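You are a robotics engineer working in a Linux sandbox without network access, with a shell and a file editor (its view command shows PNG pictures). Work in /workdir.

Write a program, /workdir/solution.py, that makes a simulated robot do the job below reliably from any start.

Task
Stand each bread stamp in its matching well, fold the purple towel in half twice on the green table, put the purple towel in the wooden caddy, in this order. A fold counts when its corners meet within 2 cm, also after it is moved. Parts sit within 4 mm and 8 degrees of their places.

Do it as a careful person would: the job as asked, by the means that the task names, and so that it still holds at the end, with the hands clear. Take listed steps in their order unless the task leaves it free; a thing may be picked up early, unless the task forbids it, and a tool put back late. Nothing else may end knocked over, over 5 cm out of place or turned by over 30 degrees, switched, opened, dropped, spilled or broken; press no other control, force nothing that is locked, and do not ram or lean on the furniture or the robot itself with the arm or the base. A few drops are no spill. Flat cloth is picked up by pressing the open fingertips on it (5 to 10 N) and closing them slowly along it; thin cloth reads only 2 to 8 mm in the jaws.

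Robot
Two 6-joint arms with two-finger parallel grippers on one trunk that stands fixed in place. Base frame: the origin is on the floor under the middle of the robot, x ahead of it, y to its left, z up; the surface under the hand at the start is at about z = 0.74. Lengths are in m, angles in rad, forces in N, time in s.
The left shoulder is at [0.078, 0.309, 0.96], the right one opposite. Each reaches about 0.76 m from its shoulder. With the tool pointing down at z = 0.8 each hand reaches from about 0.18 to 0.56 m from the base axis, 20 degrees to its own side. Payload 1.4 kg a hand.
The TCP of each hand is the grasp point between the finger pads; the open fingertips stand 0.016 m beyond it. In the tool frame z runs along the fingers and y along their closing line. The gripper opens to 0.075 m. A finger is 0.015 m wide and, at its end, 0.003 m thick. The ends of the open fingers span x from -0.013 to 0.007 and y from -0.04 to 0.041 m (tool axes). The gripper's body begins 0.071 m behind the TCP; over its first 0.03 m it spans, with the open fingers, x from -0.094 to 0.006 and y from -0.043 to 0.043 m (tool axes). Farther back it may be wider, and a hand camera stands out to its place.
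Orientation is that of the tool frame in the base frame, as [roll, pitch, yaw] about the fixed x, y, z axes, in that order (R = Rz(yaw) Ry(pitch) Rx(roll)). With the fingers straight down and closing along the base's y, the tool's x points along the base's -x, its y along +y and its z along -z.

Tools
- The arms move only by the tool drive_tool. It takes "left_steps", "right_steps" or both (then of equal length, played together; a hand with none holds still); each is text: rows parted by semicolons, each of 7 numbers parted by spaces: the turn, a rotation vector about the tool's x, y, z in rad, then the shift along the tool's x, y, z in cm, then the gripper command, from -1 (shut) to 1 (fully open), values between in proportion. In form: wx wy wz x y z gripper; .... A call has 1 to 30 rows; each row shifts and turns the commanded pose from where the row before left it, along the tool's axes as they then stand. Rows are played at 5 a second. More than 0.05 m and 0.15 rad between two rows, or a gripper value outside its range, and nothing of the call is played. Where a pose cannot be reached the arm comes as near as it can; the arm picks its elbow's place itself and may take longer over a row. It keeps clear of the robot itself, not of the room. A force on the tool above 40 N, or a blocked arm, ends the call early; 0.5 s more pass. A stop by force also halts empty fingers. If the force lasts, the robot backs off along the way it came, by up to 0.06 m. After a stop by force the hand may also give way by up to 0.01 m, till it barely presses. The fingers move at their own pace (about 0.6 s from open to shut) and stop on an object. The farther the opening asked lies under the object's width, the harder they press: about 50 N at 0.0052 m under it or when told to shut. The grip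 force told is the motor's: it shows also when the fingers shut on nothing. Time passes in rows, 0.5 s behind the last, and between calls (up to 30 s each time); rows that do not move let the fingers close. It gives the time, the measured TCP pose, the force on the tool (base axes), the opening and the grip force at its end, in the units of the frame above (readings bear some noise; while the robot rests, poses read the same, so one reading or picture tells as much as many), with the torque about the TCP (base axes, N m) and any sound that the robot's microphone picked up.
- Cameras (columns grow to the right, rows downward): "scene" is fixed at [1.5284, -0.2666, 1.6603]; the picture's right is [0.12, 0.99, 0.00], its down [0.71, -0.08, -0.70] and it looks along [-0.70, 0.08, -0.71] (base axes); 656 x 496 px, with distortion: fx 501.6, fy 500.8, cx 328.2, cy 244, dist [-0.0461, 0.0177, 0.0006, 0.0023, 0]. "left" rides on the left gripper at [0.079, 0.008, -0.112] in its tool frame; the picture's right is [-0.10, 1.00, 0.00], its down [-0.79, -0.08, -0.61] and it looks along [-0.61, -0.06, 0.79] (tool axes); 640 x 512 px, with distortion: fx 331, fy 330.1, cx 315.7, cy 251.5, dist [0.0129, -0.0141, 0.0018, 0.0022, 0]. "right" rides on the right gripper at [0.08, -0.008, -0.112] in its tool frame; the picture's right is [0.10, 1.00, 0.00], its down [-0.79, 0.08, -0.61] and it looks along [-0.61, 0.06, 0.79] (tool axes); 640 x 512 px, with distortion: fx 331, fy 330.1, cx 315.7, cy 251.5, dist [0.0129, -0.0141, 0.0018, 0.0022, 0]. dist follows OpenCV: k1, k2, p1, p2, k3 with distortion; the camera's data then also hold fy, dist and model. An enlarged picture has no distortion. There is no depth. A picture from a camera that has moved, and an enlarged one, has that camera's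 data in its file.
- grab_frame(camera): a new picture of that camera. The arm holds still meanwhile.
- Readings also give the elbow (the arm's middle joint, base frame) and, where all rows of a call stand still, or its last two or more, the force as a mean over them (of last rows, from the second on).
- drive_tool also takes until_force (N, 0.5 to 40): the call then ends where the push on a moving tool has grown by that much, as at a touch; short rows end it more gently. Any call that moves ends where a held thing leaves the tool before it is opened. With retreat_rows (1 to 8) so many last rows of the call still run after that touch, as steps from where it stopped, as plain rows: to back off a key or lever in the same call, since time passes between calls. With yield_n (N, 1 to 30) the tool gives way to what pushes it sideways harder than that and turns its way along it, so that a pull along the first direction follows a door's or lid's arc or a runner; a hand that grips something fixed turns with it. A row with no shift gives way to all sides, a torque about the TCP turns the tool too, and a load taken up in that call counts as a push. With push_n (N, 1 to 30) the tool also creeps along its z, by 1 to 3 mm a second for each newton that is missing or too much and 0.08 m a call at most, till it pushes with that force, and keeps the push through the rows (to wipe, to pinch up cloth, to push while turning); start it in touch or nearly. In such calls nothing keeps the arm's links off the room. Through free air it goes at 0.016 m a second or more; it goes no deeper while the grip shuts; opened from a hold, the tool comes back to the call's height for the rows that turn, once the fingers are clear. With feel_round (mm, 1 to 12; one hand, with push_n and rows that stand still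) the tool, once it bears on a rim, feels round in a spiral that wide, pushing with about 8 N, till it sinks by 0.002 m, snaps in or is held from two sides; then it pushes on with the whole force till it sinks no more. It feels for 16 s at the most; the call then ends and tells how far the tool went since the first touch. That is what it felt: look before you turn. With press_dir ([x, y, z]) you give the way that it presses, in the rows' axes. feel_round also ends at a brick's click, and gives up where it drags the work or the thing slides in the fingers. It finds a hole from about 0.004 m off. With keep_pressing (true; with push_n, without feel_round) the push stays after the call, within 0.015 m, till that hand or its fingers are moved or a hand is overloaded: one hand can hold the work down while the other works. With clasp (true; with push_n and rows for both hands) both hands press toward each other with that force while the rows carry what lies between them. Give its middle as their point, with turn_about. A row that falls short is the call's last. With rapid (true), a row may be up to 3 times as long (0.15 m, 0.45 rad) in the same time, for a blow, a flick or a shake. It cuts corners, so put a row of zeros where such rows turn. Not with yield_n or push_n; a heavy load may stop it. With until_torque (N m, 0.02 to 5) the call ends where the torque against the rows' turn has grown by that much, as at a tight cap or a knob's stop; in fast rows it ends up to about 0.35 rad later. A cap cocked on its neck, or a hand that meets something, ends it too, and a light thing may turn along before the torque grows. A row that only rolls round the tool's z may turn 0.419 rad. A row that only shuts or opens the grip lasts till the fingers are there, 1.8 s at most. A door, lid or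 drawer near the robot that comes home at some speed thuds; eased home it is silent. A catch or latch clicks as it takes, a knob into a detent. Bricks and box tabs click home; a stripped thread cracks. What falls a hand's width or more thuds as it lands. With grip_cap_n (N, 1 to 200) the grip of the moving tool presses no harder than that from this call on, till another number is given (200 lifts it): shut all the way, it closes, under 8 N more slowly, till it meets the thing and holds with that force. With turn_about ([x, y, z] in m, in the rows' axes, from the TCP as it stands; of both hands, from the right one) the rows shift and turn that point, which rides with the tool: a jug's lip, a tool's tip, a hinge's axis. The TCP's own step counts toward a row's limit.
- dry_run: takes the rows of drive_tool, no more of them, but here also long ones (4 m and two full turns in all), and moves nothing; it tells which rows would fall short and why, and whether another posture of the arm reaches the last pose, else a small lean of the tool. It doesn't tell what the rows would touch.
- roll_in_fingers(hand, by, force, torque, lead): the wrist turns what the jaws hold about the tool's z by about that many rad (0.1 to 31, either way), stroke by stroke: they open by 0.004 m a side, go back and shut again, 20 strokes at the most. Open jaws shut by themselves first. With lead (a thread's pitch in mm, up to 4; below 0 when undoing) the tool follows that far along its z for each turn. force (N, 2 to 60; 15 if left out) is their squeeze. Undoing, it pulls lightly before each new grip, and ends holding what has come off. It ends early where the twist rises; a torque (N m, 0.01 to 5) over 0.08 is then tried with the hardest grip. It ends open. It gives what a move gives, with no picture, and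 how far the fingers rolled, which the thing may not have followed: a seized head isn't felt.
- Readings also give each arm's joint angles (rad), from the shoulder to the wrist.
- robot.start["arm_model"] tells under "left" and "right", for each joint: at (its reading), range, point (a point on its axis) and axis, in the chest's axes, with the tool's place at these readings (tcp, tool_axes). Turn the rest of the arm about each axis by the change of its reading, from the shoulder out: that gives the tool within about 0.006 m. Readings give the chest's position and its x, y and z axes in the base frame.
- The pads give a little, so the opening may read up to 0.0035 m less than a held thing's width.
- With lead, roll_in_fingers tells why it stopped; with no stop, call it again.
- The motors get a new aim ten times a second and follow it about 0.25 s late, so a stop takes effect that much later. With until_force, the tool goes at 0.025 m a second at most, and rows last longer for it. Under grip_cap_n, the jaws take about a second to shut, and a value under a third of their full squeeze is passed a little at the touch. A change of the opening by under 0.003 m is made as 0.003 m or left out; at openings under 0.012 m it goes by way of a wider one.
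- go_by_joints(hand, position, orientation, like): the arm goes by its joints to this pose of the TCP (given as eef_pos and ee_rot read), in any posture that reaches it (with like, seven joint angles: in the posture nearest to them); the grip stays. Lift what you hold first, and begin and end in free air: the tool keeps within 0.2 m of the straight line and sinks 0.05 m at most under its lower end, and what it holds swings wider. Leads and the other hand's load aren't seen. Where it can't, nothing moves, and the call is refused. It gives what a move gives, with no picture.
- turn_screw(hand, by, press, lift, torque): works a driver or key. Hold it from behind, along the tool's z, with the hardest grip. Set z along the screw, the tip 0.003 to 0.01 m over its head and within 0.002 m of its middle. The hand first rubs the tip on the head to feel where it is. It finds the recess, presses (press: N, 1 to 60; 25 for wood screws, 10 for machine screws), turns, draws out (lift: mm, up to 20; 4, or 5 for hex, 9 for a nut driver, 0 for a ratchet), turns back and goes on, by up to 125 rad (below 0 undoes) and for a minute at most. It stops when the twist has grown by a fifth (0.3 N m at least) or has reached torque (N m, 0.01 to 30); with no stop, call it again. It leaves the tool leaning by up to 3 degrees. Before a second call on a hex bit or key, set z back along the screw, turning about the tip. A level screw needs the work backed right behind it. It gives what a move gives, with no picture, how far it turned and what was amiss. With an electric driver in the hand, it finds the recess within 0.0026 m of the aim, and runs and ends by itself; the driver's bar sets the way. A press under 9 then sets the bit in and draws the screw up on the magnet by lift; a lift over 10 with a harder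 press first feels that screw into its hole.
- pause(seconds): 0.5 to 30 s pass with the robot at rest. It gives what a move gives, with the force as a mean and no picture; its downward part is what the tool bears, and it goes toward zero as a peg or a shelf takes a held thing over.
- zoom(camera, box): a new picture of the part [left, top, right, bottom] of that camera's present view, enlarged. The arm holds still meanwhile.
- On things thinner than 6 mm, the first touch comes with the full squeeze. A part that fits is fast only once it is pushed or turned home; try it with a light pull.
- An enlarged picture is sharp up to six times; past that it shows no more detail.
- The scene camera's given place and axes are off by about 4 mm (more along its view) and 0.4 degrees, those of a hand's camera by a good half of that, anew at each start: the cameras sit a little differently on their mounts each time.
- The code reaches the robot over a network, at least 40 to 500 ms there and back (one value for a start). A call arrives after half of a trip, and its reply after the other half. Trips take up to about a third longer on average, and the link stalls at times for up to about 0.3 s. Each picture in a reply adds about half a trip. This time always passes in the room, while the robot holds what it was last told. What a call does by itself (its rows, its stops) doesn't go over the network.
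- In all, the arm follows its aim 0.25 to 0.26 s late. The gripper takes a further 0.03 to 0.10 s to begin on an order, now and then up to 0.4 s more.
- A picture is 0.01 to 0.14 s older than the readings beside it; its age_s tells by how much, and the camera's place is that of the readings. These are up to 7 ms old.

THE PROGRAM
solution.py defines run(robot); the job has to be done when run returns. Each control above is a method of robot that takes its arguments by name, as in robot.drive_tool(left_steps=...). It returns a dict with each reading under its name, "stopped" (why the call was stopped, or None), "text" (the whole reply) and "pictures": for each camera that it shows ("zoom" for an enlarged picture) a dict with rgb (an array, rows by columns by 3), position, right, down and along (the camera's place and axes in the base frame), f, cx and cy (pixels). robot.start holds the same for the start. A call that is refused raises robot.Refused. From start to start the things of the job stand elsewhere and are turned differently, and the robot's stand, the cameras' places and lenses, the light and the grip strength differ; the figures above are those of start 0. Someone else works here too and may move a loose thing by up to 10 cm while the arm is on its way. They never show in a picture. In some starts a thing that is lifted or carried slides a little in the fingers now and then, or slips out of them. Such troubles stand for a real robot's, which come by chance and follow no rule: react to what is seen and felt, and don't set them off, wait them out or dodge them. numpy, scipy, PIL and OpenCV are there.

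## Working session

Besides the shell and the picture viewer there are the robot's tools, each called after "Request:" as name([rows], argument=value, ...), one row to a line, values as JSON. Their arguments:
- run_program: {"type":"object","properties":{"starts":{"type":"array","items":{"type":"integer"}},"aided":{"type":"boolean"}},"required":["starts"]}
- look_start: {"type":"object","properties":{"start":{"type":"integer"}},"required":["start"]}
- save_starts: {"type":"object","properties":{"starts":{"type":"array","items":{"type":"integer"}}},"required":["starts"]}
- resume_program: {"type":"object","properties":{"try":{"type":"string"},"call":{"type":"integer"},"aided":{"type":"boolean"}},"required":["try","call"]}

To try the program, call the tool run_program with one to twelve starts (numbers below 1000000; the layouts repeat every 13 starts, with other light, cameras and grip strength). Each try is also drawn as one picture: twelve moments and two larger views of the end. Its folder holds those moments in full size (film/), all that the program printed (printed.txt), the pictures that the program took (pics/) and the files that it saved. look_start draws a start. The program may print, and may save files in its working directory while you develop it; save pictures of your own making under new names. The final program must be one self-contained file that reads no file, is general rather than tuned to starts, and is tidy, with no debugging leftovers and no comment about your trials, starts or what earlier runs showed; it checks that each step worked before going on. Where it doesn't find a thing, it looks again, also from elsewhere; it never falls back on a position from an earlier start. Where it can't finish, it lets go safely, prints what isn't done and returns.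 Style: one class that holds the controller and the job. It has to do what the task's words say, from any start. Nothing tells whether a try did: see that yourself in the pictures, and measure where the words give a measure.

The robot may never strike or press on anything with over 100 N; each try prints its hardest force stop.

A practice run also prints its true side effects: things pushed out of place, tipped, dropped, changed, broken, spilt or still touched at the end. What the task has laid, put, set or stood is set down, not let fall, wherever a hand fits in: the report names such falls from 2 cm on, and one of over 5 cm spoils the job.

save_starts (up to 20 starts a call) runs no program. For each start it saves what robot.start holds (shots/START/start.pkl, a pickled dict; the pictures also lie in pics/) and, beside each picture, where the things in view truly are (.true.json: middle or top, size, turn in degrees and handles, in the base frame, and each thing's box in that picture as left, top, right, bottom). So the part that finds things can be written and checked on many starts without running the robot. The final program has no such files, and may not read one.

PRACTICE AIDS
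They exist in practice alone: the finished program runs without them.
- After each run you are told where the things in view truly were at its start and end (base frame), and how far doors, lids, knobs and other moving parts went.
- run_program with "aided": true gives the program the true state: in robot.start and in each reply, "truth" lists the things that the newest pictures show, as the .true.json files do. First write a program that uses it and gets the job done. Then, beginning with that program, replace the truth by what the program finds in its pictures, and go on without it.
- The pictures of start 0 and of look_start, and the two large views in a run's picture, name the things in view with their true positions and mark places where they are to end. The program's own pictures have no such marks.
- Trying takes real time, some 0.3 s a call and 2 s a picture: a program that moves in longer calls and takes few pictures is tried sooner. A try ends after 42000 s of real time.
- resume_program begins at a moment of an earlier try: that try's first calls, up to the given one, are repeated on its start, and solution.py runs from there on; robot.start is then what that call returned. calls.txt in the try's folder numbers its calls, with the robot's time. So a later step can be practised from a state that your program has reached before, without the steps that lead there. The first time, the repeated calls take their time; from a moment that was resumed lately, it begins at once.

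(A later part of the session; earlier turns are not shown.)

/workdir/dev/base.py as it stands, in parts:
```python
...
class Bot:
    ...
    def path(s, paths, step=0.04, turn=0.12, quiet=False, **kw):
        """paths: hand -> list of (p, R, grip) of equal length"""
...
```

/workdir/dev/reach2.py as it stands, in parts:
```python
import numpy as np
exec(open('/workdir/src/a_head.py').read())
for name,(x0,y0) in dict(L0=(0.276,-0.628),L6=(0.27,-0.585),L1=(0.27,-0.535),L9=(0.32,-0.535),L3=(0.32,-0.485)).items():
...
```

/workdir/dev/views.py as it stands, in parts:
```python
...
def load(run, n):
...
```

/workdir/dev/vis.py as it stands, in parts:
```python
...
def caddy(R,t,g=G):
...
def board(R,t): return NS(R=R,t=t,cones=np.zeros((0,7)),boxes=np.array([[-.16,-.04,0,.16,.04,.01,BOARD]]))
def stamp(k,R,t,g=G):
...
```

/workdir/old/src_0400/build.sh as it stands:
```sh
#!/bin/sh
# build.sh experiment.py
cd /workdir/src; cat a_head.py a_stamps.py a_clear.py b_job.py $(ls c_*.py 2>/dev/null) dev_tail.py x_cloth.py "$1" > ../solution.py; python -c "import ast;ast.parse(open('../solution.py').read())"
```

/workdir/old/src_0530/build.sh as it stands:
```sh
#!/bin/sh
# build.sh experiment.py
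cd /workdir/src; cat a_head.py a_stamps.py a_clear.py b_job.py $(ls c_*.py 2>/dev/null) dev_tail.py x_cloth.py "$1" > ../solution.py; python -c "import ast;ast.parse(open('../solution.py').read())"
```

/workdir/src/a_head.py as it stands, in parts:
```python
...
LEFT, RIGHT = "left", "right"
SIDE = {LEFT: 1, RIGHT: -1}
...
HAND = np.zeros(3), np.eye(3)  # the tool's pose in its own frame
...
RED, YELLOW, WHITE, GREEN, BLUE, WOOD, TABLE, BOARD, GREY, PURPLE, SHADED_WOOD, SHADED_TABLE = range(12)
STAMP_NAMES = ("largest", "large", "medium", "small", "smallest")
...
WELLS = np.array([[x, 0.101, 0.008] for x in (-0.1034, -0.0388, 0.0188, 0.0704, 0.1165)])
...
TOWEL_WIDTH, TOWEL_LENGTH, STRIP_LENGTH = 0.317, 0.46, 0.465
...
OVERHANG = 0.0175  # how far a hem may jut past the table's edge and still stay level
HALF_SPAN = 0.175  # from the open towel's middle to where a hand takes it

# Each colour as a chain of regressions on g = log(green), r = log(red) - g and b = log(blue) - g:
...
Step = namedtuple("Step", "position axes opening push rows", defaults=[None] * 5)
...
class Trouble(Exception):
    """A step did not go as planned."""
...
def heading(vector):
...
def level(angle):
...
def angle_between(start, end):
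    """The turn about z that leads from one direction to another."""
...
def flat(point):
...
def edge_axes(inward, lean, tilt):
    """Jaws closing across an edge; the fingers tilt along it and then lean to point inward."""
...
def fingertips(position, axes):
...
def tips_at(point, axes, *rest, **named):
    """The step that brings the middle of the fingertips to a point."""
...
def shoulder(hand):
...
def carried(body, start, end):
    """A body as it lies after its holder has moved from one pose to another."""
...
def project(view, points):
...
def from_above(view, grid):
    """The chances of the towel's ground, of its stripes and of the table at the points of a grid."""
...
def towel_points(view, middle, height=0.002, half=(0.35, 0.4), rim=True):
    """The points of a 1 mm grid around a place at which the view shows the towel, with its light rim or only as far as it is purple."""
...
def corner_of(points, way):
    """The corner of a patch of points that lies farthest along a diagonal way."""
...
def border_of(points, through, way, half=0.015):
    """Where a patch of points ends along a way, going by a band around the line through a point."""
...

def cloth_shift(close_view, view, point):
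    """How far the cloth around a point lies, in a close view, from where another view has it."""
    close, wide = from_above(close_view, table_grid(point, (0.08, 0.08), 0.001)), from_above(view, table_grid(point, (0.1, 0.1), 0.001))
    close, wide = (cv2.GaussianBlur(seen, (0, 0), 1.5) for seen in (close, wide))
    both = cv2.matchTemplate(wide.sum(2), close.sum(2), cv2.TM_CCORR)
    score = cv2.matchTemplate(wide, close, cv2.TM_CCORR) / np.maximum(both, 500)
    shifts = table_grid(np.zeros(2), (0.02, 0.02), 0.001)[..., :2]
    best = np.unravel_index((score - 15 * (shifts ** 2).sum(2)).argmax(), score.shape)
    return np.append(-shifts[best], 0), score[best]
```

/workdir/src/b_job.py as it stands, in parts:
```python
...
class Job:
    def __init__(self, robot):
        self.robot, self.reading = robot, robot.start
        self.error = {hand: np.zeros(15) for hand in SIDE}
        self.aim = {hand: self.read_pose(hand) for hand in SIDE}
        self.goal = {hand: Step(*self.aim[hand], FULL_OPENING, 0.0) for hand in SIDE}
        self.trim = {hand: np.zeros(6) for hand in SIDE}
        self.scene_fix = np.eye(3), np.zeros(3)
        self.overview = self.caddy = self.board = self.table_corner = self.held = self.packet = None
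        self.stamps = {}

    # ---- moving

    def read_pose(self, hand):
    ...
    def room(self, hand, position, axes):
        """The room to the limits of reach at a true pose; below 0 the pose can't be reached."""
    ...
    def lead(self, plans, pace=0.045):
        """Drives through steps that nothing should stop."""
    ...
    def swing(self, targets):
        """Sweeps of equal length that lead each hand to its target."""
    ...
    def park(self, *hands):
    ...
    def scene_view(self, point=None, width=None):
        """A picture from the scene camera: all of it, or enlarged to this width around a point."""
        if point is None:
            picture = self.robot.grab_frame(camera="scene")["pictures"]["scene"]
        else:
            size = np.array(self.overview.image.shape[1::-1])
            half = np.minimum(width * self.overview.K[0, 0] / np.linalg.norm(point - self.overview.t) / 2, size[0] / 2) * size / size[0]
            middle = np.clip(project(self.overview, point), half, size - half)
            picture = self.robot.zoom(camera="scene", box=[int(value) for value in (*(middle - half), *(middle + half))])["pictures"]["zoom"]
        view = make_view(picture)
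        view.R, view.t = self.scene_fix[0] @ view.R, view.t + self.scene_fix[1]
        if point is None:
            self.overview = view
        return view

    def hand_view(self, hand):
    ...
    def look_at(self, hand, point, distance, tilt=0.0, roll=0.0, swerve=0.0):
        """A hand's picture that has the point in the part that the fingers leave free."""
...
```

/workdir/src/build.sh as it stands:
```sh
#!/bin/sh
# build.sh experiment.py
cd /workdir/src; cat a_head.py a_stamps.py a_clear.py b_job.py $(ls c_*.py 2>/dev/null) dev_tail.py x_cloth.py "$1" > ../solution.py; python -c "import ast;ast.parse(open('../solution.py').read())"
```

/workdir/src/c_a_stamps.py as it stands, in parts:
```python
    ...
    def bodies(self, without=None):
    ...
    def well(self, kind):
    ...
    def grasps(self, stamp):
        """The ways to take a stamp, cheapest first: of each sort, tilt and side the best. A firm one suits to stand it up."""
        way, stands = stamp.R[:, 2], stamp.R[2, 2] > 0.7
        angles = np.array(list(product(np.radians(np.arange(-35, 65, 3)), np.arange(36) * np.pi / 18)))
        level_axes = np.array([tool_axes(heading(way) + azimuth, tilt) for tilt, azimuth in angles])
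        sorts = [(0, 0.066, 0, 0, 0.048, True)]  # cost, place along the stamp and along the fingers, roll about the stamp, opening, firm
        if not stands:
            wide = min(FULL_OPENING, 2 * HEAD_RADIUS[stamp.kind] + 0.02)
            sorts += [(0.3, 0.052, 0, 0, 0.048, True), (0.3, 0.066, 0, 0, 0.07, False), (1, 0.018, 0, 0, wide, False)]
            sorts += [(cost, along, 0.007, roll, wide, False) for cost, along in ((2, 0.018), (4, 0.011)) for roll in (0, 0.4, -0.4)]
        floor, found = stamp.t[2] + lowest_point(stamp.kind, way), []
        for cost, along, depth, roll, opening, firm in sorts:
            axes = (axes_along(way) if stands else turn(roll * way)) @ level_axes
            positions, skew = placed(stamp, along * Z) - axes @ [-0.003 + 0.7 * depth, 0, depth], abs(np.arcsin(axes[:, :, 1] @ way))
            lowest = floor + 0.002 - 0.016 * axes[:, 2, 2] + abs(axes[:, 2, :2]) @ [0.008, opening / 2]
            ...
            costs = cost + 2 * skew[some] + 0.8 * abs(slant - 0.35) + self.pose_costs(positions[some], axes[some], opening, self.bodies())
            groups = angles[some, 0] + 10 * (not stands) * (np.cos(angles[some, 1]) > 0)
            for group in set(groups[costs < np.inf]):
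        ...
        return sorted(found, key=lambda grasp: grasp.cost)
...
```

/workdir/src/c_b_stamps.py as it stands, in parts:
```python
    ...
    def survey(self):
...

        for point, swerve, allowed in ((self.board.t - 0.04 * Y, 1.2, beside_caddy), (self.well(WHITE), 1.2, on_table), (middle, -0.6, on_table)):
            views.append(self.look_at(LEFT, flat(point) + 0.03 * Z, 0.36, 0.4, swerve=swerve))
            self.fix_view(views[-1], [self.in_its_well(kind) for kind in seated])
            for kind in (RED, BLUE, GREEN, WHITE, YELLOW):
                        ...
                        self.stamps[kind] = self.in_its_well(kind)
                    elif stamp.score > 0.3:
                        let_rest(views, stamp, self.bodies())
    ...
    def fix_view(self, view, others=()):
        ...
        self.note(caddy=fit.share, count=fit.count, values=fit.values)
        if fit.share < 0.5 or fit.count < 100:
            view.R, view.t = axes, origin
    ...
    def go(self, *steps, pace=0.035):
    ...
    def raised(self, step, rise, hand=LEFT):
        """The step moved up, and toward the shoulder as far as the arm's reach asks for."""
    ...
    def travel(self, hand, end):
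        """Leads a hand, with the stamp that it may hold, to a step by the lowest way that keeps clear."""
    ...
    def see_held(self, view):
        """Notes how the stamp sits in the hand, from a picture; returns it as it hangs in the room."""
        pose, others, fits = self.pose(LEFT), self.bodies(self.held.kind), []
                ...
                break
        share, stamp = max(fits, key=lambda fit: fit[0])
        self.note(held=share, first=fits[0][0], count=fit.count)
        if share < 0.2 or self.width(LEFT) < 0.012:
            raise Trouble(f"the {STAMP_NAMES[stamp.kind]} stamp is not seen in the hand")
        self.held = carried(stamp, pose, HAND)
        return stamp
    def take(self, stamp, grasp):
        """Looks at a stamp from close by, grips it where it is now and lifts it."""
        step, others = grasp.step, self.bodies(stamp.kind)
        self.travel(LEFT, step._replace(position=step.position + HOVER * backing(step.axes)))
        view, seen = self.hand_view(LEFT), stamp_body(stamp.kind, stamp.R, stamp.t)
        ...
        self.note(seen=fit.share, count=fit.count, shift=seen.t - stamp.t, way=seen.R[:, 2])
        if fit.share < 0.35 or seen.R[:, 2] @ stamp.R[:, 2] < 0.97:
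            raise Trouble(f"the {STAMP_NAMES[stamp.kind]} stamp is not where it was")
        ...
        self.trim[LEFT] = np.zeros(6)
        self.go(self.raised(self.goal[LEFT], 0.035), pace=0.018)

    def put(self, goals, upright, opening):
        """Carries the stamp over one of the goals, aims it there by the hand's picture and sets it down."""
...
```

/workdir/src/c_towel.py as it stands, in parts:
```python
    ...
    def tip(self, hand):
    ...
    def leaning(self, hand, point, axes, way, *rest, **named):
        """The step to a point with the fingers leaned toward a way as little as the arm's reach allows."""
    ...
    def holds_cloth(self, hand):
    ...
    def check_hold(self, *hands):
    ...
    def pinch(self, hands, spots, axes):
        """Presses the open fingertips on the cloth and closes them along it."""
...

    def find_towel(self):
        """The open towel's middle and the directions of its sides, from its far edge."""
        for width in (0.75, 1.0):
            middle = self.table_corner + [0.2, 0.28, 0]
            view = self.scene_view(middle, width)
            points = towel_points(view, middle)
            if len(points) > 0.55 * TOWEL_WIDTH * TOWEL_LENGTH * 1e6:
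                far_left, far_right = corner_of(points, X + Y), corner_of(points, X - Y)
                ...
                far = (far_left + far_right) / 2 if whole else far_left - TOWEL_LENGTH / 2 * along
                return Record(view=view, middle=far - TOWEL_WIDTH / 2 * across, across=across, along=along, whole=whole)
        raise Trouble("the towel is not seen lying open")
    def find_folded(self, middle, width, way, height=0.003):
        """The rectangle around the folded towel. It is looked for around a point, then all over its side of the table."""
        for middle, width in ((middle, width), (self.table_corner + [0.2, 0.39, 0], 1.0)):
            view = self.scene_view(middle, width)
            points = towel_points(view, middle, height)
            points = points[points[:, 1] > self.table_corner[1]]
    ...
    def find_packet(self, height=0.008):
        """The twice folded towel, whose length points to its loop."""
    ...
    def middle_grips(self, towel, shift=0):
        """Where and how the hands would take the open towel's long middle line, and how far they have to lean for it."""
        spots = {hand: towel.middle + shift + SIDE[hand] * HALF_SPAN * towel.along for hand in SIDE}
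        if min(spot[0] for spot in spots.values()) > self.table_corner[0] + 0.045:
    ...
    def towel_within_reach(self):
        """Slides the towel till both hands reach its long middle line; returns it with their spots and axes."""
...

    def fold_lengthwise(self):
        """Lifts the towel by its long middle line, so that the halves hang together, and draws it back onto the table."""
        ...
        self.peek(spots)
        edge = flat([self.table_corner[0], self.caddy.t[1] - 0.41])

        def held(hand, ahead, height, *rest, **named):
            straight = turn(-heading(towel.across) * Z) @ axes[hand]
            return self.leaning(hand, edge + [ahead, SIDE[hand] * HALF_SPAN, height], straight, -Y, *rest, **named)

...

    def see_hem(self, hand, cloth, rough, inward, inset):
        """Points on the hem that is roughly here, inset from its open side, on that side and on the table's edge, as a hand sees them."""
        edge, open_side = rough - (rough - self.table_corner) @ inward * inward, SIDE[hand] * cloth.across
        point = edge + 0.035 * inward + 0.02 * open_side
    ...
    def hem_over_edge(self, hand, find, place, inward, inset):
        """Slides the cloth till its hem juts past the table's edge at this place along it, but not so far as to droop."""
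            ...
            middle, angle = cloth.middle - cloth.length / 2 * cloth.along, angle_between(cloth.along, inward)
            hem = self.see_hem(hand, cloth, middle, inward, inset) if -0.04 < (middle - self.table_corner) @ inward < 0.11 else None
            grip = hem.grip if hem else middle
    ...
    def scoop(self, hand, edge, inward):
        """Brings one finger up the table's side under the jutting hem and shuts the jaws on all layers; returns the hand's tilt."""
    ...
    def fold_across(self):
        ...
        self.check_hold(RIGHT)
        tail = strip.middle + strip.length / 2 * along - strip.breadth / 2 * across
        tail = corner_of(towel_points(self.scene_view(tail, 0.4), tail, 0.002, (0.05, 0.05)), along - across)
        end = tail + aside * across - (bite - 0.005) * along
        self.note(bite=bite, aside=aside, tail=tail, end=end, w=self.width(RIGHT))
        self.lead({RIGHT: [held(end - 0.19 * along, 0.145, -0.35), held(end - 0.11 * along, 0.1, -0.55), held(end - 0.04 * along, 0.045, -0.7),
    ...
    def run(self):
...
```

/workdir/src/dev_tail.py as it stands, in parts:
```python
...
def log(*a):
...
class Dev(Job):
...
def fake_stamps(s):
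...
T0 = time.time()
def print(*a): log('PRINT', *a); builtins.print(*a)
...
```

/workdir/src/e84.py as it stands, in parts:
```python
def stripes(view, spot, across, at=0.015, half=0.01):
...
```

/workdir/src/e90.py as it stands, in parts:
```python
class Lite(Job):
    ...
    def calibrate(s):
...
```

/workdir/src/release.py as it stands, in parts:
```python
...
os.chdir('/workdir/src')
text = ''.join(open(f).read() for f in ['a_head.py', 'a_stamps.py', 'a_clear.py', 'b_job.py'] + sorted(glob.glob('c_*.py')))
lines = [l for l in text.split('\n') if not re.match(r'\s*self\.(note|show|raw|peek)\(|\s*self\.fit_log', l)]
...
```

```bash
cd /workdir; python - <<'E'
import re
def sub(f, a, b, n=1):
    s = open('src/' + f).read(); assert s.count(a) == n, (f, a, s.count(a)); open('src/' + f, 'w').write(s.replace(a, b))

# 1 zoom box
sub('b_job.py', '''all of it, or enlarged to this width around a point."""''', '''all of it, or enlarged to a level disc of this width around a point."""''')
sub('b_job.py', '''            half = np.minimum(width * self.overview.K[0, 0] / np.linalg.norm(point - self.overview.t) / 2, size[0] / 2) * size / size[0]
            middle = np.clip(project(self.overview, point), half, size - half)
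''', '''            rim = project(self.overview, point + width / 2 * np.array([level(angle) for angle in np.arange(16) * np.pi / 8]))
            half = min(1, (np.ptp(rim, axis=0) / size).max()) * size / 2
            middle = np.clip((rim.min(0) + rim.max(0)) / 2, half, size - half)
''')
sub('b_job.py', '''        self.stamps = {}

    # ---- moving''', '''        self.stamps = {}
        self.failed_grasps = {kind: [] for kind in range(len(WELLS))}

    # ---- moving''')

# 2 looking again for the towel
sub('c_towel.py', '''    def find_towel(self):
        """The open towel's middle and the directions of its sides, from its far edge."""
        for width in (0.75, 1.0):
            middle = self.table_corner + [0.2, 0.28, 0]
            view = self.scene_view(middle, width)
            points = towel_points(view, middle)
''', '''    def towel_views(self, middle, width):
        """Views in which to look for the towel, each with its middle: around a point, all over its side of the table, and from a hand."""
        yield self.scene_view(middle, width), middle
        middle = self.table_corner + [0.2, 0.36, 0]
        yield self.scene_view(middle, 1.1), middle
        view = self.look_at(RIGHT, middle, 0.5)
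        self.park(RIGHT)
        yield view, middle

    def find_towel(self):
        """The open towel's middle and the directions of its sides, from its far edge."""
        for view, middle in self.towel_views(self.table_corner + [0.2, 0.28, 0], 0.75):
            points = towel_points(view, middle)
''')
sub('c_towel.py', '''Record(view=view, middle=far''', '''Record(middle=far''')
sub('c_towel.py', '''        """The rectangle around the folded towel. It is looked for around a point, then all over its side of the table."""
        for middle, width in ((middle, width), (self.table_corner + [0.2, 0.39, 0], 1.0)):
            view = self.scene_view(middle, width)
''', '''        """The rectangle around the folded towel."""
        for view, middle in self.towel_views(middle, width):
''')

# 3 fold 1 aim
s = open('src/a_head.py').read()
s = s[:s.index('def cloth_shift')] + '''def stripes_beside(view, point, across):
    """How far across from a point the towel's light stripes run."""
    steps, band = np.arange(-0.13, 0.13, 0.0005), np.arange(-0.01, 0.01, 0.001)
    light = from_above(view, flat(point) + 0.001 * Z + band[:, None, None] * np.cross(Z, across) + steps[:, None] * across)[..., 1].mean(0)
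    runs = np.split(steps, np.flatnonzero(np.diff(light > 0.35)) + 1)[int(light[0] <= 0.35)::2]
    return np.array([run.mean() for run in runs if len(run) > 6])
'''
s = s.replace('''HALF_SPAN = 0.175  # from the open towel's middle to where a hand takes it
''', '''HEM_INSET = 0.055  # how far from its hems the hands take the open towel
MIDDLE_STRIPE = -0.005  # where the towel's middle stripe runs, across from its middle line
PINCHED_STRIPES = np.array([-0.09, -0.038, 0.029, 0.079])  # where the others run, from fingers that have lifted one even ridge
''')
open('src/a_head.py', 'w').write(s)
sub('c_towel.py', 'SIDE[hand] * HALF_SPAN * towel.along', 'SIDE[hand] * (TOWEL_LENGTH / 2 - HEM_INSET) * towel.along')
s = open('src/c_towel.py').read()
a, b = s.index('    def fold_lengthwise'), s.index('        edge = flat([self.table_corner[0], self.caddy.t[1] - 0.41])')
s = s[:a] + '''    def see_middle(self, hand, towel, rough):
        """The spot on the open towel's middle line, as the hand sees it that hovers roughly over it."""
        view = self.hand_view(hand)
        points, outward = towel_points(view, rough, 0.001, (0.25, 0.2)), SIDE[hand] * towel.along
        across = (border_of(points, rough - 0.035 * towel.along, towel.across) - rough) @ towel.across - TOWEL_WIDTH / 2
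        along = (border_of(points, rough + 0.09 * towel.across, outward) - rough) @ outward - HEM_INSET
        by_stripes = stripes_beside(view, rough, towel.across) - MIDDLE_STRIPE
        self.note(across=across, along=along, stripes=by_stripes)
        if max(abs(across), abs(along)) > 0.03:
            raise Trouble("the towel is not where it was")
        return rough + next(iter(by_stripes[abs(by_stripes - across) < 0.012]), across) * towel.across + along * outward

    def lifts_evenly(self, hand, towel):
        """Whether a hand has raised the towel in a single ridge along its middle."""
        seen = stripes_beside(self.hand_view(hand), self.tip(hand), towel.across)
        self.note(up=seen, w=self.width(hand))
        return (abs(seen[:, None] - PINCHED_STRIPES) < 0.006).any(0).sum() >= 3

    def take_middle(self, towel, spots, axes):
        """Pinches up the open towel at two spots; a hand that gets it unevenly smooths it out and tries again."""
        def at(hand, height, *rest, **named):
            return tips_at(spots[hand] + height * Z, axes[hand], *rest, **named)

        self.lead(self.swing({hand: at(hand, 0.03, 0.04) for hand in SIDE}))
        empty = list(SIDE)
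        for tries in range(4):
            spots.update({hand: self.see_middle(hand, towel, spots[hand]) for hand in empty})
            self.pinch(empty, spots, axes)
            self.lead({hand: [at(hand, 0.02, push=0, rows=2)] for hand in empty})
            empty = [hand for hand in empty if not (self.holds_cloth(hand) and (tries == 3 or self.lifts_evenly(hand, towel)))]
            if not empty:
                return
            self.lead({hand: [at(hand, -0.001, push=5, rows=3), Step(opening=0.046, rows=5), at(hand, 0.03, push=0, rows=2)] for hand in empty})
        raise Trouble("the towel is not in the fingers")

    def fold_lengthwise(self):
        """Lifts the towel by its long middle line, so that the halves hang together, and draws it back onto the table."""
        towel, spots, axes = self.towel_within_reach()
        self.take_middle(towel, spots, axes)
        self.peek(spots)
        taut = np.linalg.norm(spots[LEFT] - spots[RIGHT]) / 2 + 0.005
''' + s[b:]
s = s.replace('SIDE[hand] * HALF_SPAN, height', 'SIDE[hand] * taut, height')
open('src/c_towel.py', 'w').write(s)

# 5 stamps
sub('c_b_stamps.py', '''        share, stamp = max(fits, key=lambda fit: fit[0])
        self.note(held=share, first=fits[0][0], count=fit.count)
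        if share < 0.2 or self.width(LEFT) < 0.012:
            raise Trouble(f"the {STAMP_NAMES[stamp.kind]} stamp is not seen in the hand")
''', '''        stamp = max([(0.2, carried(self.held, HAND, pose)), *fits], key=lambda fit: fit[0])[1]
        self.note(held=max(fit[0] for fit in fits), first=fits[0][0], count=fit.count)
        if self.width(LEFT) < 0.012:
            raise Trouble(f"the {STAMP_NAMES[stamp.kind]} stamp has left the hand")
''')
sub('c_b_stamps.py', '''"""Notes how the stamp sits in the hand, from a picture; returns it as it hangs in the room."""''', '''"""Notes how the stamp sits in the hand, if a picture shows that well enough; returns it as it hangs in the room."""''')
sub('c_b_stamps.py', '''        step, others = grasp.step, self.bodies(stamp.kind)
        self.travel(''', '''        step, others, failed = grasp.step, self.bodies(stamp.kind), self.failed_grasps[stamp.kind]
        failed.append(step.axes)
        self.travel(''')
sub('c_b_stamps.py', 'if fit.share < 0.35 or seen.R[:, 2] @ stamp.R[:, 2] < 0.97:', 'if fit.share < 0.35 / len(failed) or seen.R[:, 2] @ stamp.R[:, 2] < 0.97:')
sub('c_b_stamps.py', '''        self.go(self.raised(self.goal[LEFT], 0.035), pace=0.018)
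''', '''        self.go(self.raised(self.goal[LEFT], 0.035), pace=0.018)
        failed.pop()
''')
sub('c_a_stamps.py', '''            groups = angles''', '''            costs += sum(1.0 * ((axes[some] * failed).sum((1, 2)) > 2.9) for failed in self.failed_grasps[stamp.kind])
            groups = angles''')
sub('c_b_stamps.py', '''        for point, swerve, allowed in ((self.board.t - 0.04 * Y, 1.2, beside_caddy), (self.well(WHITE), 1.2, on_table), (middle, -0.6, on_table)):
            views.append(self.look_at(LEFT, flat(point) + 0.03 * Z, 0.36, 0.4, swerve=swerve))
''', '''        for point, swerve, allowed, least in ((self.board.t - 0.04 * Y, 1.2, beside_caddy, 0.3), (self.well(WHITE), 1.2, on_table, 0.3),
                                              (middle, -0.6, on_table, 0.3), (self.board.t + 0.08 * Y, 0, on_table, 0.3), (middle, 0.4, on_table, 0.15)):
            views.append(self.look_at(LEFT, flat(point) + 0.03 * Z, 0.36, 0.4, swerve=swerve))
''')
sub('c_b_stamps.py', 'elif stamp.score > 0.3:', 'elif stamp.score > least:')
sub('c_b_stamps.py', 'if fit.share < 0.5 or fit.count < 100:', 'if fit.share < 0.4 or fit.count < 100:')
E
grep -n 'HALF_SPAN\|cloth_shift\|towel.view' src/[abc]_*.py src/dev_tail.py; cat src/e66.py; cat src/e80.py
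```

```text
src/c_towel.py:89:    def towel_views(self, middle, width):
src/c_towel.py:100:        for view, middle in self.towel_views(self.table_corner + [0.2, 0.28, 0], 0.75):
src/c_towel.py:113:        for view, middle in self.towel_views(middle, width):
def run(robot):
    j = Dev(robot); j.calibrate(); fake_stamps(j)
    for step in (j.fold_lengthwise, j.fold_across, j.stow_towel):
        log('=====', step.__name__, j.robot.n, 'real', round(time.time() - T0)); step()
    log('real', time.time() - T0)
def run(robot):
    j = Dev(robot); j.verbose = 1; j.run(); log('real', time.time() - T0)
```

```bash
cd /workdir; grep -h TEXT runs/13[78]_start1007/log.txt | cut -c1-200; cat > dev/aim2.py <<'E'
import sys, re; args=sys.argv[1:]; sys.argv=['x']; sys.path.insert(0,'/workdir/dev')
from views import *
np.set_printoptions(precision=1, suppress=True, linewidth=170)
for r in args:
    try: L=open(f'/workdir/runs/{r}/log.txt').read()
    except: continue
    m=re.findall(r'note #(\d+) shift \[([^\]]*)\] score (\S+)',L)[-2:]
    if len(m)<2: continue
    for (n,sh,sc),hand in zip(m,SIDE):
        try: d,view=load(r,n); st=pickle.load(open(f'/workdir/runs/{r}/{int(m[0][0])-1:03d}_state.pkl','rb'))
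        except Exception as e: break
        g=Step(*st['goal'][hand]); rough=flat(fingertips(*g[:2]))
        A=level(heading(g.axes[:,1])); A*=np.sign(A[0]); B=np.cross(Z,A)
        points, outward = towel_points(view, rough, 0.001, (0.25, 0.2)), SIDE[hand]*B
        try:
            across = (border_of(points, rough - 0.035 * B, A) - rough) @ A - TOWEL_WIDTH / 2
            along = (border_of(points, rough + 0.09 * A, outward) - rough) @ outward - HEM_INSET
        except Trouble as e: print(r,hand,e); continue
        st=stripes_beside(view, rough, A) - MIDDLE_STRIPE
        print(r,hand[0],sh,'across %.1f along %.1f'%(1000*across,1000*along),1000*st)
E
python dev/aim2.py $(ls runs | grep '^1[0-3]') 2>&1 | tail -40
```

```text
116_start13 l -0.001 -0.009  0.    across 15.9 along -17.3 [-100.2  -47.7    5.5   58.5  110.5]
116_start13 r -0.01  -0.002  0.    across -10.2 along 5.6 [-62.  -10.2  40.3  89.8]
117_start1004 l -0.005 -0.003  0.    across 3.5 along -10.2 [-102.7  -51.5   -0.2   51.   101.8]
117_start1004 r -0.001  0.006  0.    across -6.2 along -1.8 [-107.   -54.7   -4.    45.5   94.8]
128_start1 l -0.004 -0.004  0.    across 4.6 along -8.9 [-106.5  -54.    -1.2   50.5  102.3]
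128_start1 r -0.002  0.005  0.    across -4.4 along -3.5 [-104.   -53.7   -3.    47.    96.3]
129_start1 l -0.004 -0.005  0.    across 6.5 along -8.9 [-107.2  -54.5   -1.2   51.3  103.3]
129_start1 r -0.002  0.005  0.    across -4.5 along -4.1 [-104.2  -53.7   -3.    46.8   96.3]
130_start1 l -0.005 -0.005  0.    across 2.8 along -8.9 [-107.5  -55.    -2.2   49.8  101. ]
130_start1 r -0.002  0.005  0.    across -4.5 along -3.5 [-104.5  -53.7   -3.    46.8   96.3]
131_start1 l -0.005 -0.005  0.    across 2.8 along -8.9 [-107.5  -55.    -2.2   49.8  101. ]
131_start1 r -0.002  0.005  0.    across -4.5 along -3.5 [-104.5  -53.7   -3.    46.8   96.3]
132_start1 l -0.005 -0.005  0.    across 3.8 along -8.8 [-107.2  -55.    -2.2   49.8  101.3]
132_start1 r -0.002  0.005  0.    across -4.5 along -3.5 [-104.2  -53.7   -3.    46.8   96.3]
135_start1005 l -0.005 -0.005  0.    across 2.5 along -11.9 [-105.7  -54.    -1.7   49.8  100.8]
135_start1005 r -0.019  0.005  0.    across -22.6 along -0.7 [-119.8  -69.7  -19.7   29.5   78.5  127.5]
135_start1006 l -0.005 -0.004  0.    across 3.1 along -9.8 [-107.5  -55.2   -2.5   49.5  100.8]
135_start1006 r -0.005  0.006  0.    across -11.8 along -5.1 [-106.   -56.5   -6.7   41.8   90. ]
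135_start1007 l -0.008 -0.006  0.    across 8.2 along -14.6 [-108.   -55.    -1.5   51.8  103.8]
135_start1007 r -0.003  0.004  0.    across -7.2 along 0.6 [-58.   -6.2  43.5  93.3]
```

```bash
cd /workdir; sed -i 's/border_of(points, rough + 0.09 \* A, outward)/border_of(points, rough, outward)/' dev/aim2.py; python dev/aim2.py $(ls runs | grep '^1[0-3]') 2>&1 | cut -c1-80 | tail -40
```

```text
116_start13 l -0.001 -0.009  0.    across 15.9 along -18.7 [-100.2  -47.7    5.5
116_start13 r -0.01  -0.002  0.    across -10.2 along 16.4 [-62.  -10.2  40.3  8
117_start1004 l -0.005 -0.003  0.    across 3.5 along -14.0 [-102.7  -51.5   -0.
117_start1004 r -0.001  0.006  0.    across -6.2 along 7.5 [-107.   -54.7   -4. 
128_start1 l -0.004 -0.004  0.    across 4.6 along -13.0 [-106.5  -54.    -1.2  
128_start1 r -0.002  0.005  0.    across -4.4 along 6.1 [-104.   -53.7   -3.    
129_start1 l -0.004 -0.005  0.    across 6.5 along -14.0 [-107.2  -54.5   -1.2  
129_start1 r -0.002  0.005  0.    across -4.5 along 6.1 [-104.2  -53.7   -3.    
130_start1 l -0.005 -0.005  0.    across 2.8 along -13.7 [-107.5  -55.    -2.2  
130_start1 r -0.002  0.005  0.    across -4.5 along 6.1 [-104.5  -53.7   -3.    
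131_start1 l -0.005 -0.005  0.    across 2.8 along -13.7 [-107.5  -55.    -2.2  
131_start1 r -0.002  0.005  0.    across -4.5 along 6.1 [-104.5  -53.7   -3.    
132_start1 l -0.005 -0.005  0.    across 3.8 along -13.0 [-107.2  -55.    -2.2  
132_start1 r -0.002  0.005  0.    across -4.5 along 6.5 [-104.2  -53.7   -3.    
135_start1005 l -0.005 -0.005  0.    across 2.5 along -15.3 [-105.7  -54.    -1.
135_start1005 r -0.019  0.005  0.    across -22.6 along 9.7 [-119.8  -69.7  -19.
135_start1006 l -0.005 -0.004  0.    across 3.1 along -14.9 [-107.5  -55.2   -2.
135_start1006 r -0.005  0.006  0.    across -11.8 along 5.0 [-106.   -56.5   -6.
135_start1007 l -0.008 -0.006  0.    across 8.2 along -17.2 [-108.   -55.    -1.
135_start1007 r -0.003  0.004  0.    across -7.2 along 9.8 [-58.   -6.2  43.5  9
```

```bash
cd /workdir; sed -i 's/abs(by_stripes - across) < 0.012/abs(by_stripes - across) < 0.02/' src/c_towel.py; cat > src/e85.py <<'E'
def fold_across(self):
    strip, hem = self.hem_over_edge(RIGHT, self.find_strip, 0.1, Y, 0.072)
    along, across = strip.along, strip.across
    rough = strip.middle + strip.length / 2 * along - strip.breadth / 2 * across
    def corner(view, tag):
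        C = np.array(self.robot.truth['purple towel']['own_corners']) + self.off; T = C[np.argsort(-C[:, 1])[:2]]
        try:
            pts = towel_points(view, rough, 0.002, (0.05, 0.05)); c = corner_of(pts, along - across)
            log('RES', tag, '#%d' % self.robot.n, c[:2], 'minus true', *((c - T)[:, :2] * 1000).round().astype(int), len(pts))
        except Trouble: log('RES', tag, 'none'); c = None
        return c
    corner(self.scene_view(rough, 0.4), 'scene0')
    corner(self.look_at(RIGHT, rough + 0.03 * across, 0.25, swerve=angle_between(rough - shoulder(RIGHT), X)), 'hand0')
    tilt = self.scoop(RIGHT, hem.edge, Y)
    start = flat(self.tip(RIGHT))
    bite, aside = (hem.edge - hem.grip) @ along, (start - hem.side) @ across
    def held(point, height, lean, *rest, **named):
        return self.leaning(RIGHT, point + height * Z, edge_axes(Y, lean, tilt), X, *rest, **named)
    self.lead({RIGHT: [held(start + 0.005 * along, 0.03, 0.6), held(start + 0.04 * along, 0.08, 0.3), held(start + 0.12 * along, 0.14, 0)]}, 0.03)
    self.check_hold(RIGHT)
    tail = corner(self.scene_view(rough, 0.4), 'scene1')
    end = tail + aside * across - (bite - 0.005) * along
    self.note(bite=bite, aside=aside, tail=tail, end=end, w=self.width(RIGHT), tilt=tilt)
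    self.lead({RIGHT: [held(end - 0.19 * along, 0.145, -0.35), held(end - 0.11 * along, 0.1, -0.55), held(end - 0.04 * along, 0.045, -0.7)]}, 0.025)
    corner(self.hand_view(RIGHT), 'handB')
    self.lead({RIGHT: [held(end - 0.005 * along, 0.028, -0.7), held(end, 0.018, -0.7), Step(rows=1)]}, 0.025)
    self.hand_view(RIGHT)
    self.check_hold(RIGHT)
    self.note(miss=self.tip(RIGHT) - end, w=self.width(RIGHT))
    self.lead({RIGHT: [Step(opening=0.016, rows=3), held(end + 0.032 * along, 0.022, -0.7), held(end + 0.035 * along, 0.1, -0.3)]}, 0.02)
    self.park(RIGHT)
    self.packet = Record(middle=end - 0.1 * along, along=-along)
    self.find_packet()
def run(robot):
    j = Dev(robot); j.calibrate(); fake_stamps(j)
    log('=====', j.robot.n); j.fold_lengthwise(); log('=====', j.robot.n); fold_across(j)
    log('real', time.time() - T0)
E
sh src/build.sh e85.py
```

```text
(no output)
```

Request:
run_program(starts=[1005,1006], aided=true)

```text
start 1005: the program ran to its end; ended at 135 s after 68 calls; force stops 0; side effects: none; picture: runs/139_start1005/film.png
truly, at the start (base frame, m): wooden caddy middle [0.47, 0.19, 0.755], turned 90.0 degrees; smallest bread stamp middle [0.479, 0.393, 0.796], turned 92.0 degrees; small bread stamp middle [0.612, 0.428, 0.796], turned 101.0 degrees; medium bread stamp middle [0.341, 0.416, 0.796], turned -164.0 degrees; large bread stamp middle [0.418, 0.391, 0.796], turned 92.0 degrees; largest bread stamp middle [0.546, 0.395, 0.796], turned 92.0 degrees; purple towel middle [0.457, -0.304, 0.741], its own corners [[0.643, -0.087, 0.741], [0.329, -0.055, 0.742], [0.278, -0.513, 0.741], [0.593, -0.545, 0.74]], 100% lying open; green table top [0.67, 0.07, 0.74], turned 90.0 degrees; wooden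 caddy top [0.47, 0.154, 0.748], turned 90.0 degrees; stamp board middle [0.482, 0.393, 0.745], turned 92.0 degrees
truly, at the end (base frame, m): wooden caddy middle [0.47, 0.19, 0.755], turned 90.0 degrees; smallest bread stamp middle [0.479, 0.393, 0.796], turned 92.0 degrees; small bread stamp middle [0.612, 0.428, 0.796], turned 101.0 degrees; medium bread stamp middle [0.341, 0.416, 0.796], turned -164.0 degrees; large bread stamp middle [0.418, 0.391, 0.796], turned 92.0 degrees; largest bread stamp middle [0.546, 0.395, 0.796], turned 92.0 degrees; purple towel middle [0.373, -0.192, 0.744], its own corners [[0.302, -0.078, 0.741], [0.294, -0.086, 0.744], [0.313, -0.072, 0.741], [0.309, -0.082, 0.747]], 27% lying open; green table top [0.67, 0.07, 0.74], turned 90.0 degrees; wooden caddy top [0.47, 0.154, 0.748], turned 90.0 degrees; stamp board middle [0.482, 0.393, 0.745], turned 92.0 degrees
truly, parts that move: noodle machine crank turns from 0 (shut) to 360 (open) degrees: -0 at the start, -0 to -0 on the way, -0 at the end

start 1006: the program ran to its end; ended at 122 s after 68 calls; force stops 0; side effects: none; picture: runs/139_start1006/film.png
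truly, at the start (base frame, m): wooden caddy middle [0.52, 0.24, 0.755], turned 90.0 degrees; smallest bread stamp middle [0.541, 0.426, 0.796], turned -157.0 degrees; small bread stamp middle [0.774, 0.491, 0.755], turned -108.0 degrees; medium bread stamp middle [0.382, 0.438, 0.796], turned 47.0 degrees; large bread stamp middle [0.475, 0.438, 0.796], turned -77.0 degrees; largest bread stamp middle [0.6, 0.453, 0.796], turned 92.0 degrees; purple towel middle [0.512, -0.275, 0.74], its own corners [[0.678, -0.043, 0.741], [0.361, -0.037, 0.742], [0.351, -0.497, 0.734], [0.667, -0.501, 0.73]], 100% lying open; green table top [0.72, 0.12, 0.74], turned 90.0 degrees; wooden caddy top [0.52, 0.204, 0.748], turned 90.0 degrees; stamp board middle [0.536, 0.451, 0.745], turned 92.0 degrees
truly, at the end (base frame, m): wooden caddy middle [0.52, 0.24, 0.755], turned 90.0 degrees; smallest bread stamp middle [0.541, 0.426, 0.796], turned -157.0 degrees; small bread stamp middle [0.774, 0.491, 0.755], turned -108.0 degrees; medium bread stamp middle [0.382, 0.438, 0.796], turned 47.0 degrees; large bread stamp middle [0.475, 0.438, 0.796], turned -77.0 degrees; largest bread stamp middle [0.6, 0.453, 0.796], turned 92.0 degrees; purple towel middle [0.42, -0.145, 0.745], its own corners [[0.35, -0.03, 0.741], [0.342, -0.036, 0.744], [0.355, -0.025, 0.743], [0.354, -0.035, 0.746]], 26% lying open; green table top [0.72, 0.12, 0.74], turned 90.0 degrees; wooden caddy top [0.52, 0.204, 0.748], turned 90.0 degrees; stamp board middle [0.536, 0.451, 0.745], turned 92.0 degrees
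truly, parts that move: noodle machine crank turns from 0 (shut) to 360 (open) degrees: -0 at the start, -0 to -0 on the way, -0 at the end
```

```bash
cd /workdir; for d in runs/139*; do echo == $d; grep 'RES\|TOWEL seen\|PRINT\|TEXT\|across\|up \[\|bite\|miss \|^real' $d/log.txt | sed 's/  */ /g; s/\[\[0.*\]\] 1-0/1-0/' | cut -c1-170; done; ls runs/139_start1005/*.view | tail -7 | xargs -n1 basename | tr '\n' ' '
```

```text
== runs/139_start1005
 note #29 across 0.0031 along -0.0117 stripes [-0.106 -0.0542 -0.0017 0.05 0.1008]
 note #30 across -0.0198 along 0.0009 stripes [-0.1172 -0.0672 -0.0172 0.0323 0.0813 0.1303]
 note #36 up [-0.09 -0.0387 0.03 0.0813] w 0.002
 note #37 up [-0.0845 -0.0365 0.029 0.0748 0.1235] w 0.002
TOWEL seen #41 1-0, 2-3 [-8 -8 3] [ 2 -6 2] top 0.756 open 0.52
TOWEL seen #42 1-0, 2-3 [-8 -8 3] [ 2 -6 2] top 0.756 open 0.52
TOWEL seen #50 1-0, 2-3 [-7 -8 2] [ 1 -7 1] top 0.756 open 0.52
RES scene0 #53 [ 0.3031 -0.0848] minus true [-3 -7] [4 1] 2619
RES hand0 #55 [ 0.2962 -0.0805] minus true [-10 -3] [-3 5] 3258
RES scene1 #61 [ 0.3031 -0.0848] minus true [-3 -7] [4 1] 2614
 note #61 bite 0.017 aside 0.0728 tail [ 0.3031 -0.0848 0.74 ] end [ 0.3759 -0.0966 0.74 ] w 0.0026 tilt 0.27
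RES handB #63 [ 0.2948 -0.083 ] minus true [-11 -6] [-4 2] 2793
 note #65 miss [ 0.0016 -0.002 0.0203] w 0.0026
TOWEL seen #68 at [ 0.302 -0.078 0.741] loop,closed,up [3 7 6] [-7 11 0] [ 9 -7 3] max 24 top 0.768 open 0.27
real 474.14893102645874
== runs/139_start1006
 note #29 across 0.0015 along -0.01 stripes [-0.1067 -0.055 -0.0025 0.0493 0.1 ]
 note #30 across -0.0102 along -0.0041 stripes [-0.1047 -0.055 -0.0052 0.0433 0.0915]
 note #36 up [-0.0915 -0.0395 0.0263 0.078 0.1273] w 0.0019
 note #37 up [-0.085 -0.037 0.0293 0.0743 0.1228] w 0.0022
TOWEL seen #41 1-0, 2-3 [-8 -6 3] [ 1 -7 2] top 0.756 open 0.51
TOWEL seen #42 1-0, 2-3 [-8 -6 3] [ 1 -7 2] top 0.756 open 0.51
TOWEL seen #50 1-0, 2-3 [-8 -5 3] [ 1 -7 1] top 0.756 open 0.52
RES scene0 #53 [ 0.3452 -0.0348] minus true [-5 -6] [ 3 -1] 2619
RES hand0 #55 [ 0.344 -0.0353] minus true [-6 -6] [ 2 -1] 2703
RES scene1 #61 [ 0.3452 -0.0348] minus true [-5 -6] [ 3 -1] 2616
 note #61 bite 0.0183 aside 0.071 tail [ 0.3452 -0.0348 0.74 ] end [ 0.4163 -0.048 0.74 ] w 0.0025 tilt 0.27
RES handB #63 [ 0.3437 -0.0355] minus true [-7 -6] [ 1 -1] 2733
 note #65 miss [-0.0002 -0.0007 0.0204] w 0.0025
TOWEL seen #68 at [ 0.35 -0.03 0.741] loop,closed,up [5 4 5] [-5 5 2] [ 7 -8 3] max 17 top 0.768 open 0.26
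real 404.05269598960876
052_right.view 053_scene.view 055_right.view 061_scene.view 063_right.view 065_right.view 068_scene.view 
```

```bash
cd /workdir; python dev/views.py 139_start1005 4 0.55 55 63 65 68
```

```text
(no output)
```

View /workdir/v/a.png

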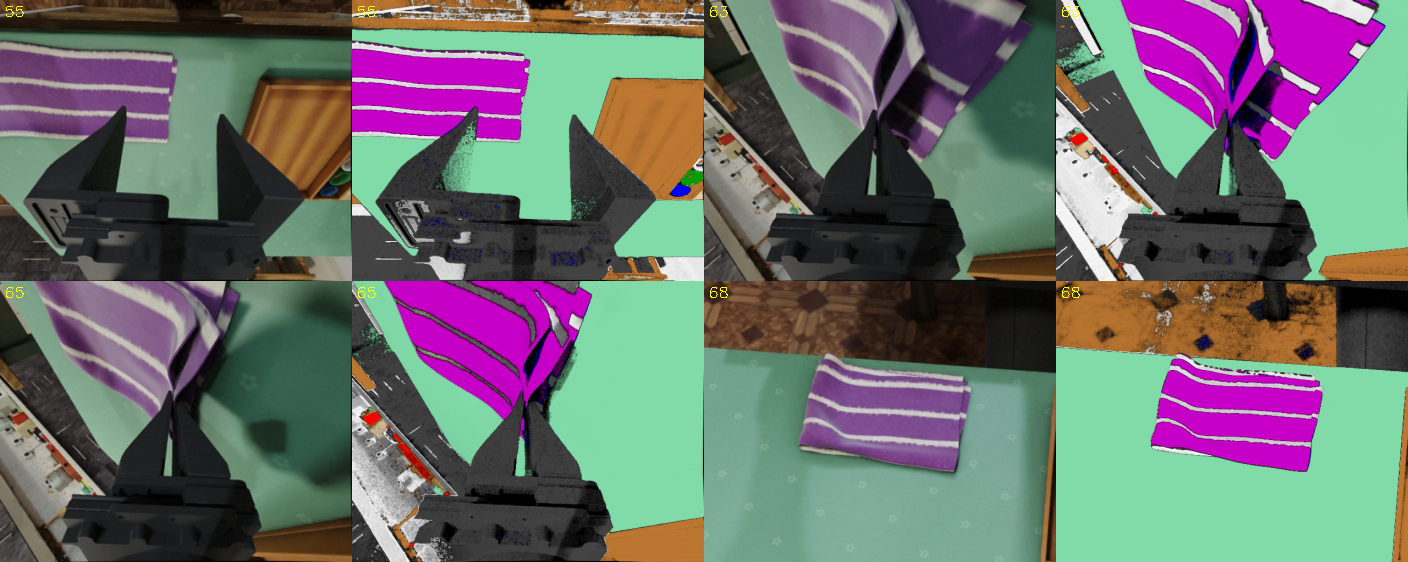

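```bash
cd /workdir; python - <<'E'
def sub(f, a, b, n=1):
    s = open('src/' + f).read(); assert s.count(a) == n, (f, a, s.count(a)); open('src/' + f, 'w').write(s.replace(a, b))
sub('c_towel.py', '''    def see_hem(self, hand, cloth, rough, inward, inset):
        """Points on the hem that is roughly here, inset from its open side, on that side and on the table's edge, as a hand sees them."""
''', '''    def see_hem(self, hand, cloth, inward, inset):
        """Points on the cloth's hem, inset from its open side, on that side and on the table's edge, as a hand sees them."""
        rough = cloth.middle - cloth.length / 2 * cloth.along
''')
sub('c_towel.py', 'self.see_hem(hand, cloth, middle, inward, inset)', 'self.see_hem(hand, cloth, inward, inset)')
sub('c_towel.py', '''    def fold_across(self):
        """Takes the strip's right hem by its faces and lays it on the left one."""
        strip, hem = self.hem_over_edge(RIGHT, self.find_strip, 0.1, Y, 0.072)
''', '''    def see_tail(self, strip):
        """The loose corner at the strip's left end, as the right hand sees it."""
        rough = strip.middle + strip.length / 2 * strip.along - strip.breadth / 2 * strip.across
        view = self.look_at(RIGHT, rough + 0.03 * strip.across, 0.25, swerve=angle_between(rough - shoulder(RIGHT), X))
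        return corner_of(towel_points(view, rough, 0.002, (0.06, 0.06)), strip.along - strip.across)

    def fold_across(self):
        """Takes the strip's right hem by its faces and lays it on the left one."""
        strip, hem = self.hem_over_edge(RIGHT, self.find_strip, 0.1, Y, 0.072)
        tail = self.see_tail(strip)
        if np.linalg.norm(self.see_hem(RIGHT, strip, Y, 0.072).grip - hem.grip) > 0.008:
            raise Trouble("the towel has been moved")
''')
sub('c_towel.py', '''        tail = strip.middle + strip.length / 2 * along - strip.breadth / 2 * across
        tail = corner_of(towel_points(self.scene_view(tail, 0.4), tail, 0.002, (0.05, 0.05)), along - across)
        end = tail + aside * across - (bite - 0.005) * along
''', '''        end = tail + (aside - 0.005) * across - bite * along
''')
E
cat > src/e85.py <<'E'
def fold_across(self):
    strip, hem = self.hem_over_edge(RIGHT, self.find_strip, 0.1, Y, 0.072)
    along, across = strip.along, strip.across
    rough = strip.middle + strip.length / 2 * along - strip.breadth / 2 * across
    def rel(p): return (1000 * np.array([(p - tail) @ -along, (p - tail) @ across])).round(1)
    def truth(tag):
        C = np.array(self.robot.truth['purple towel']['own_corners']) + self.off; log('RES', tag, *[rel(c) for c in C[[0, 1, 2, 3]]], 'tip', rel(self.tip(RIGHT)))
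    def corner(view, tag):
        try: log('RES', tag, rel(corner_of(towel_points(view, rough, 0.002, (0.05, 0.05)), along - across)))
        except Trouble: log('RES', tag, 'none')
    tail = self.see_tail(strip)
    again = self.see_hem(RIGHT, strip, Y, 0.072); log('RES again', rel(hem.grip), rel(again.grip), 'side', rel(hem.side), rel(again.side), 'edge', rel(hem.edge), rel(again.edge))
    truth('before')
    corner(self.scene_view(rough, 0.4), 'scene')
    tilt = self.scoop(RIGHT, hem.edge, Y)
    start = flat(self.tip(RIGHT))
    bite, aside = (hem.edge - hem.grip) @ along, (start - hem.side) @ across
    def held(point, height, lean, *rest, **named):
        return self.leaning(RIGHT, point + height * Z, edge_axes(Y, lean, tilt), X, *rest, **named)
    self.hand_view(RIGHT); truth('scooped')
    self.lead({RIGHT: [held(start + 0.005 * along, 0.03, 0.6), held(start + 0.04 * along, 0.08, 0.3), held(start + 0.12 * along, 0.14, 0)]}, 0.03)
    self.check_hold(RIGHT)
    end = tail + (aside - 0.005) * across - bite * along
    self.note(bite=bite, aside=aside, tail=tail, end=end, w=self.width(RIGHT), tilt=tilt)
    self.lead({RIGHT: [held(end - 0.19 * along, 0.145, -0.35), held(end - 0.11 * along, 0.1, -0.55), held(end - 0.04 * along, 0.045, -0.7)]}, 0.025)
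    corner(self.hand_view(RIGHT), 'handB')
    self.lead({RIGHT: [held(end - 0.005 * along, 0.028, -0.7), held(end, 0.018, -0.7), Step(rows=1)]}, 0.025)
    self.hand_view(RIGHT); truth('held')
    self.check_hold(RIGHT)
    self.note(miss=self.tip(RIGHT) - end, w=self.width(RIGHT))
    self.lead({RIGHT: [Step(opening=0.016, rows=3), held(end + 0.032 * along, 0.022, -0.7), held(end + 0.035 * along, 0.1, -0.3)]}, 0.02)
    self.park(RIGHT)
    self.packet = Record(middle=end - 0.1 * along, along=-along)
    self.find_packet(); truth('after')
def run(robot):
    j = Dev(robot); j.calibrate(); fake_stamps(j)
    log('=====', j.robot.n); j.fold_lengthwise(); log('=====', j.robot.n); fold_across(j)
    log('real', time.time() - T0)
E
sh src/build.sh e85.py; cat > src/g.sh <<'E'
cd /workdir; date; for d in $(ls -dtr runs/* | tail -${1:-1}); do echo == $d; grep 'RES\|TOWEL seen\|PRINT\|TEXT\|note.* across\|up \[\|bite\|^real' $d/log.txt | sed 's/  */ /g; s/\[\[0.*\]\] 1-0/1-0/; s/stripes.*//; s/ note //;s/TOWEL seen//' | awk '{k=$0; sub(/^ *#[0-9]+/,"",k); if (k!=p) print; p=k}' | cut -c1-170; grep -A30 Traceback $d/printed.txt | grep -v '\^\|~~' | cut -c1-160 | tail -5; done
E
```

```text
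(no output)
```

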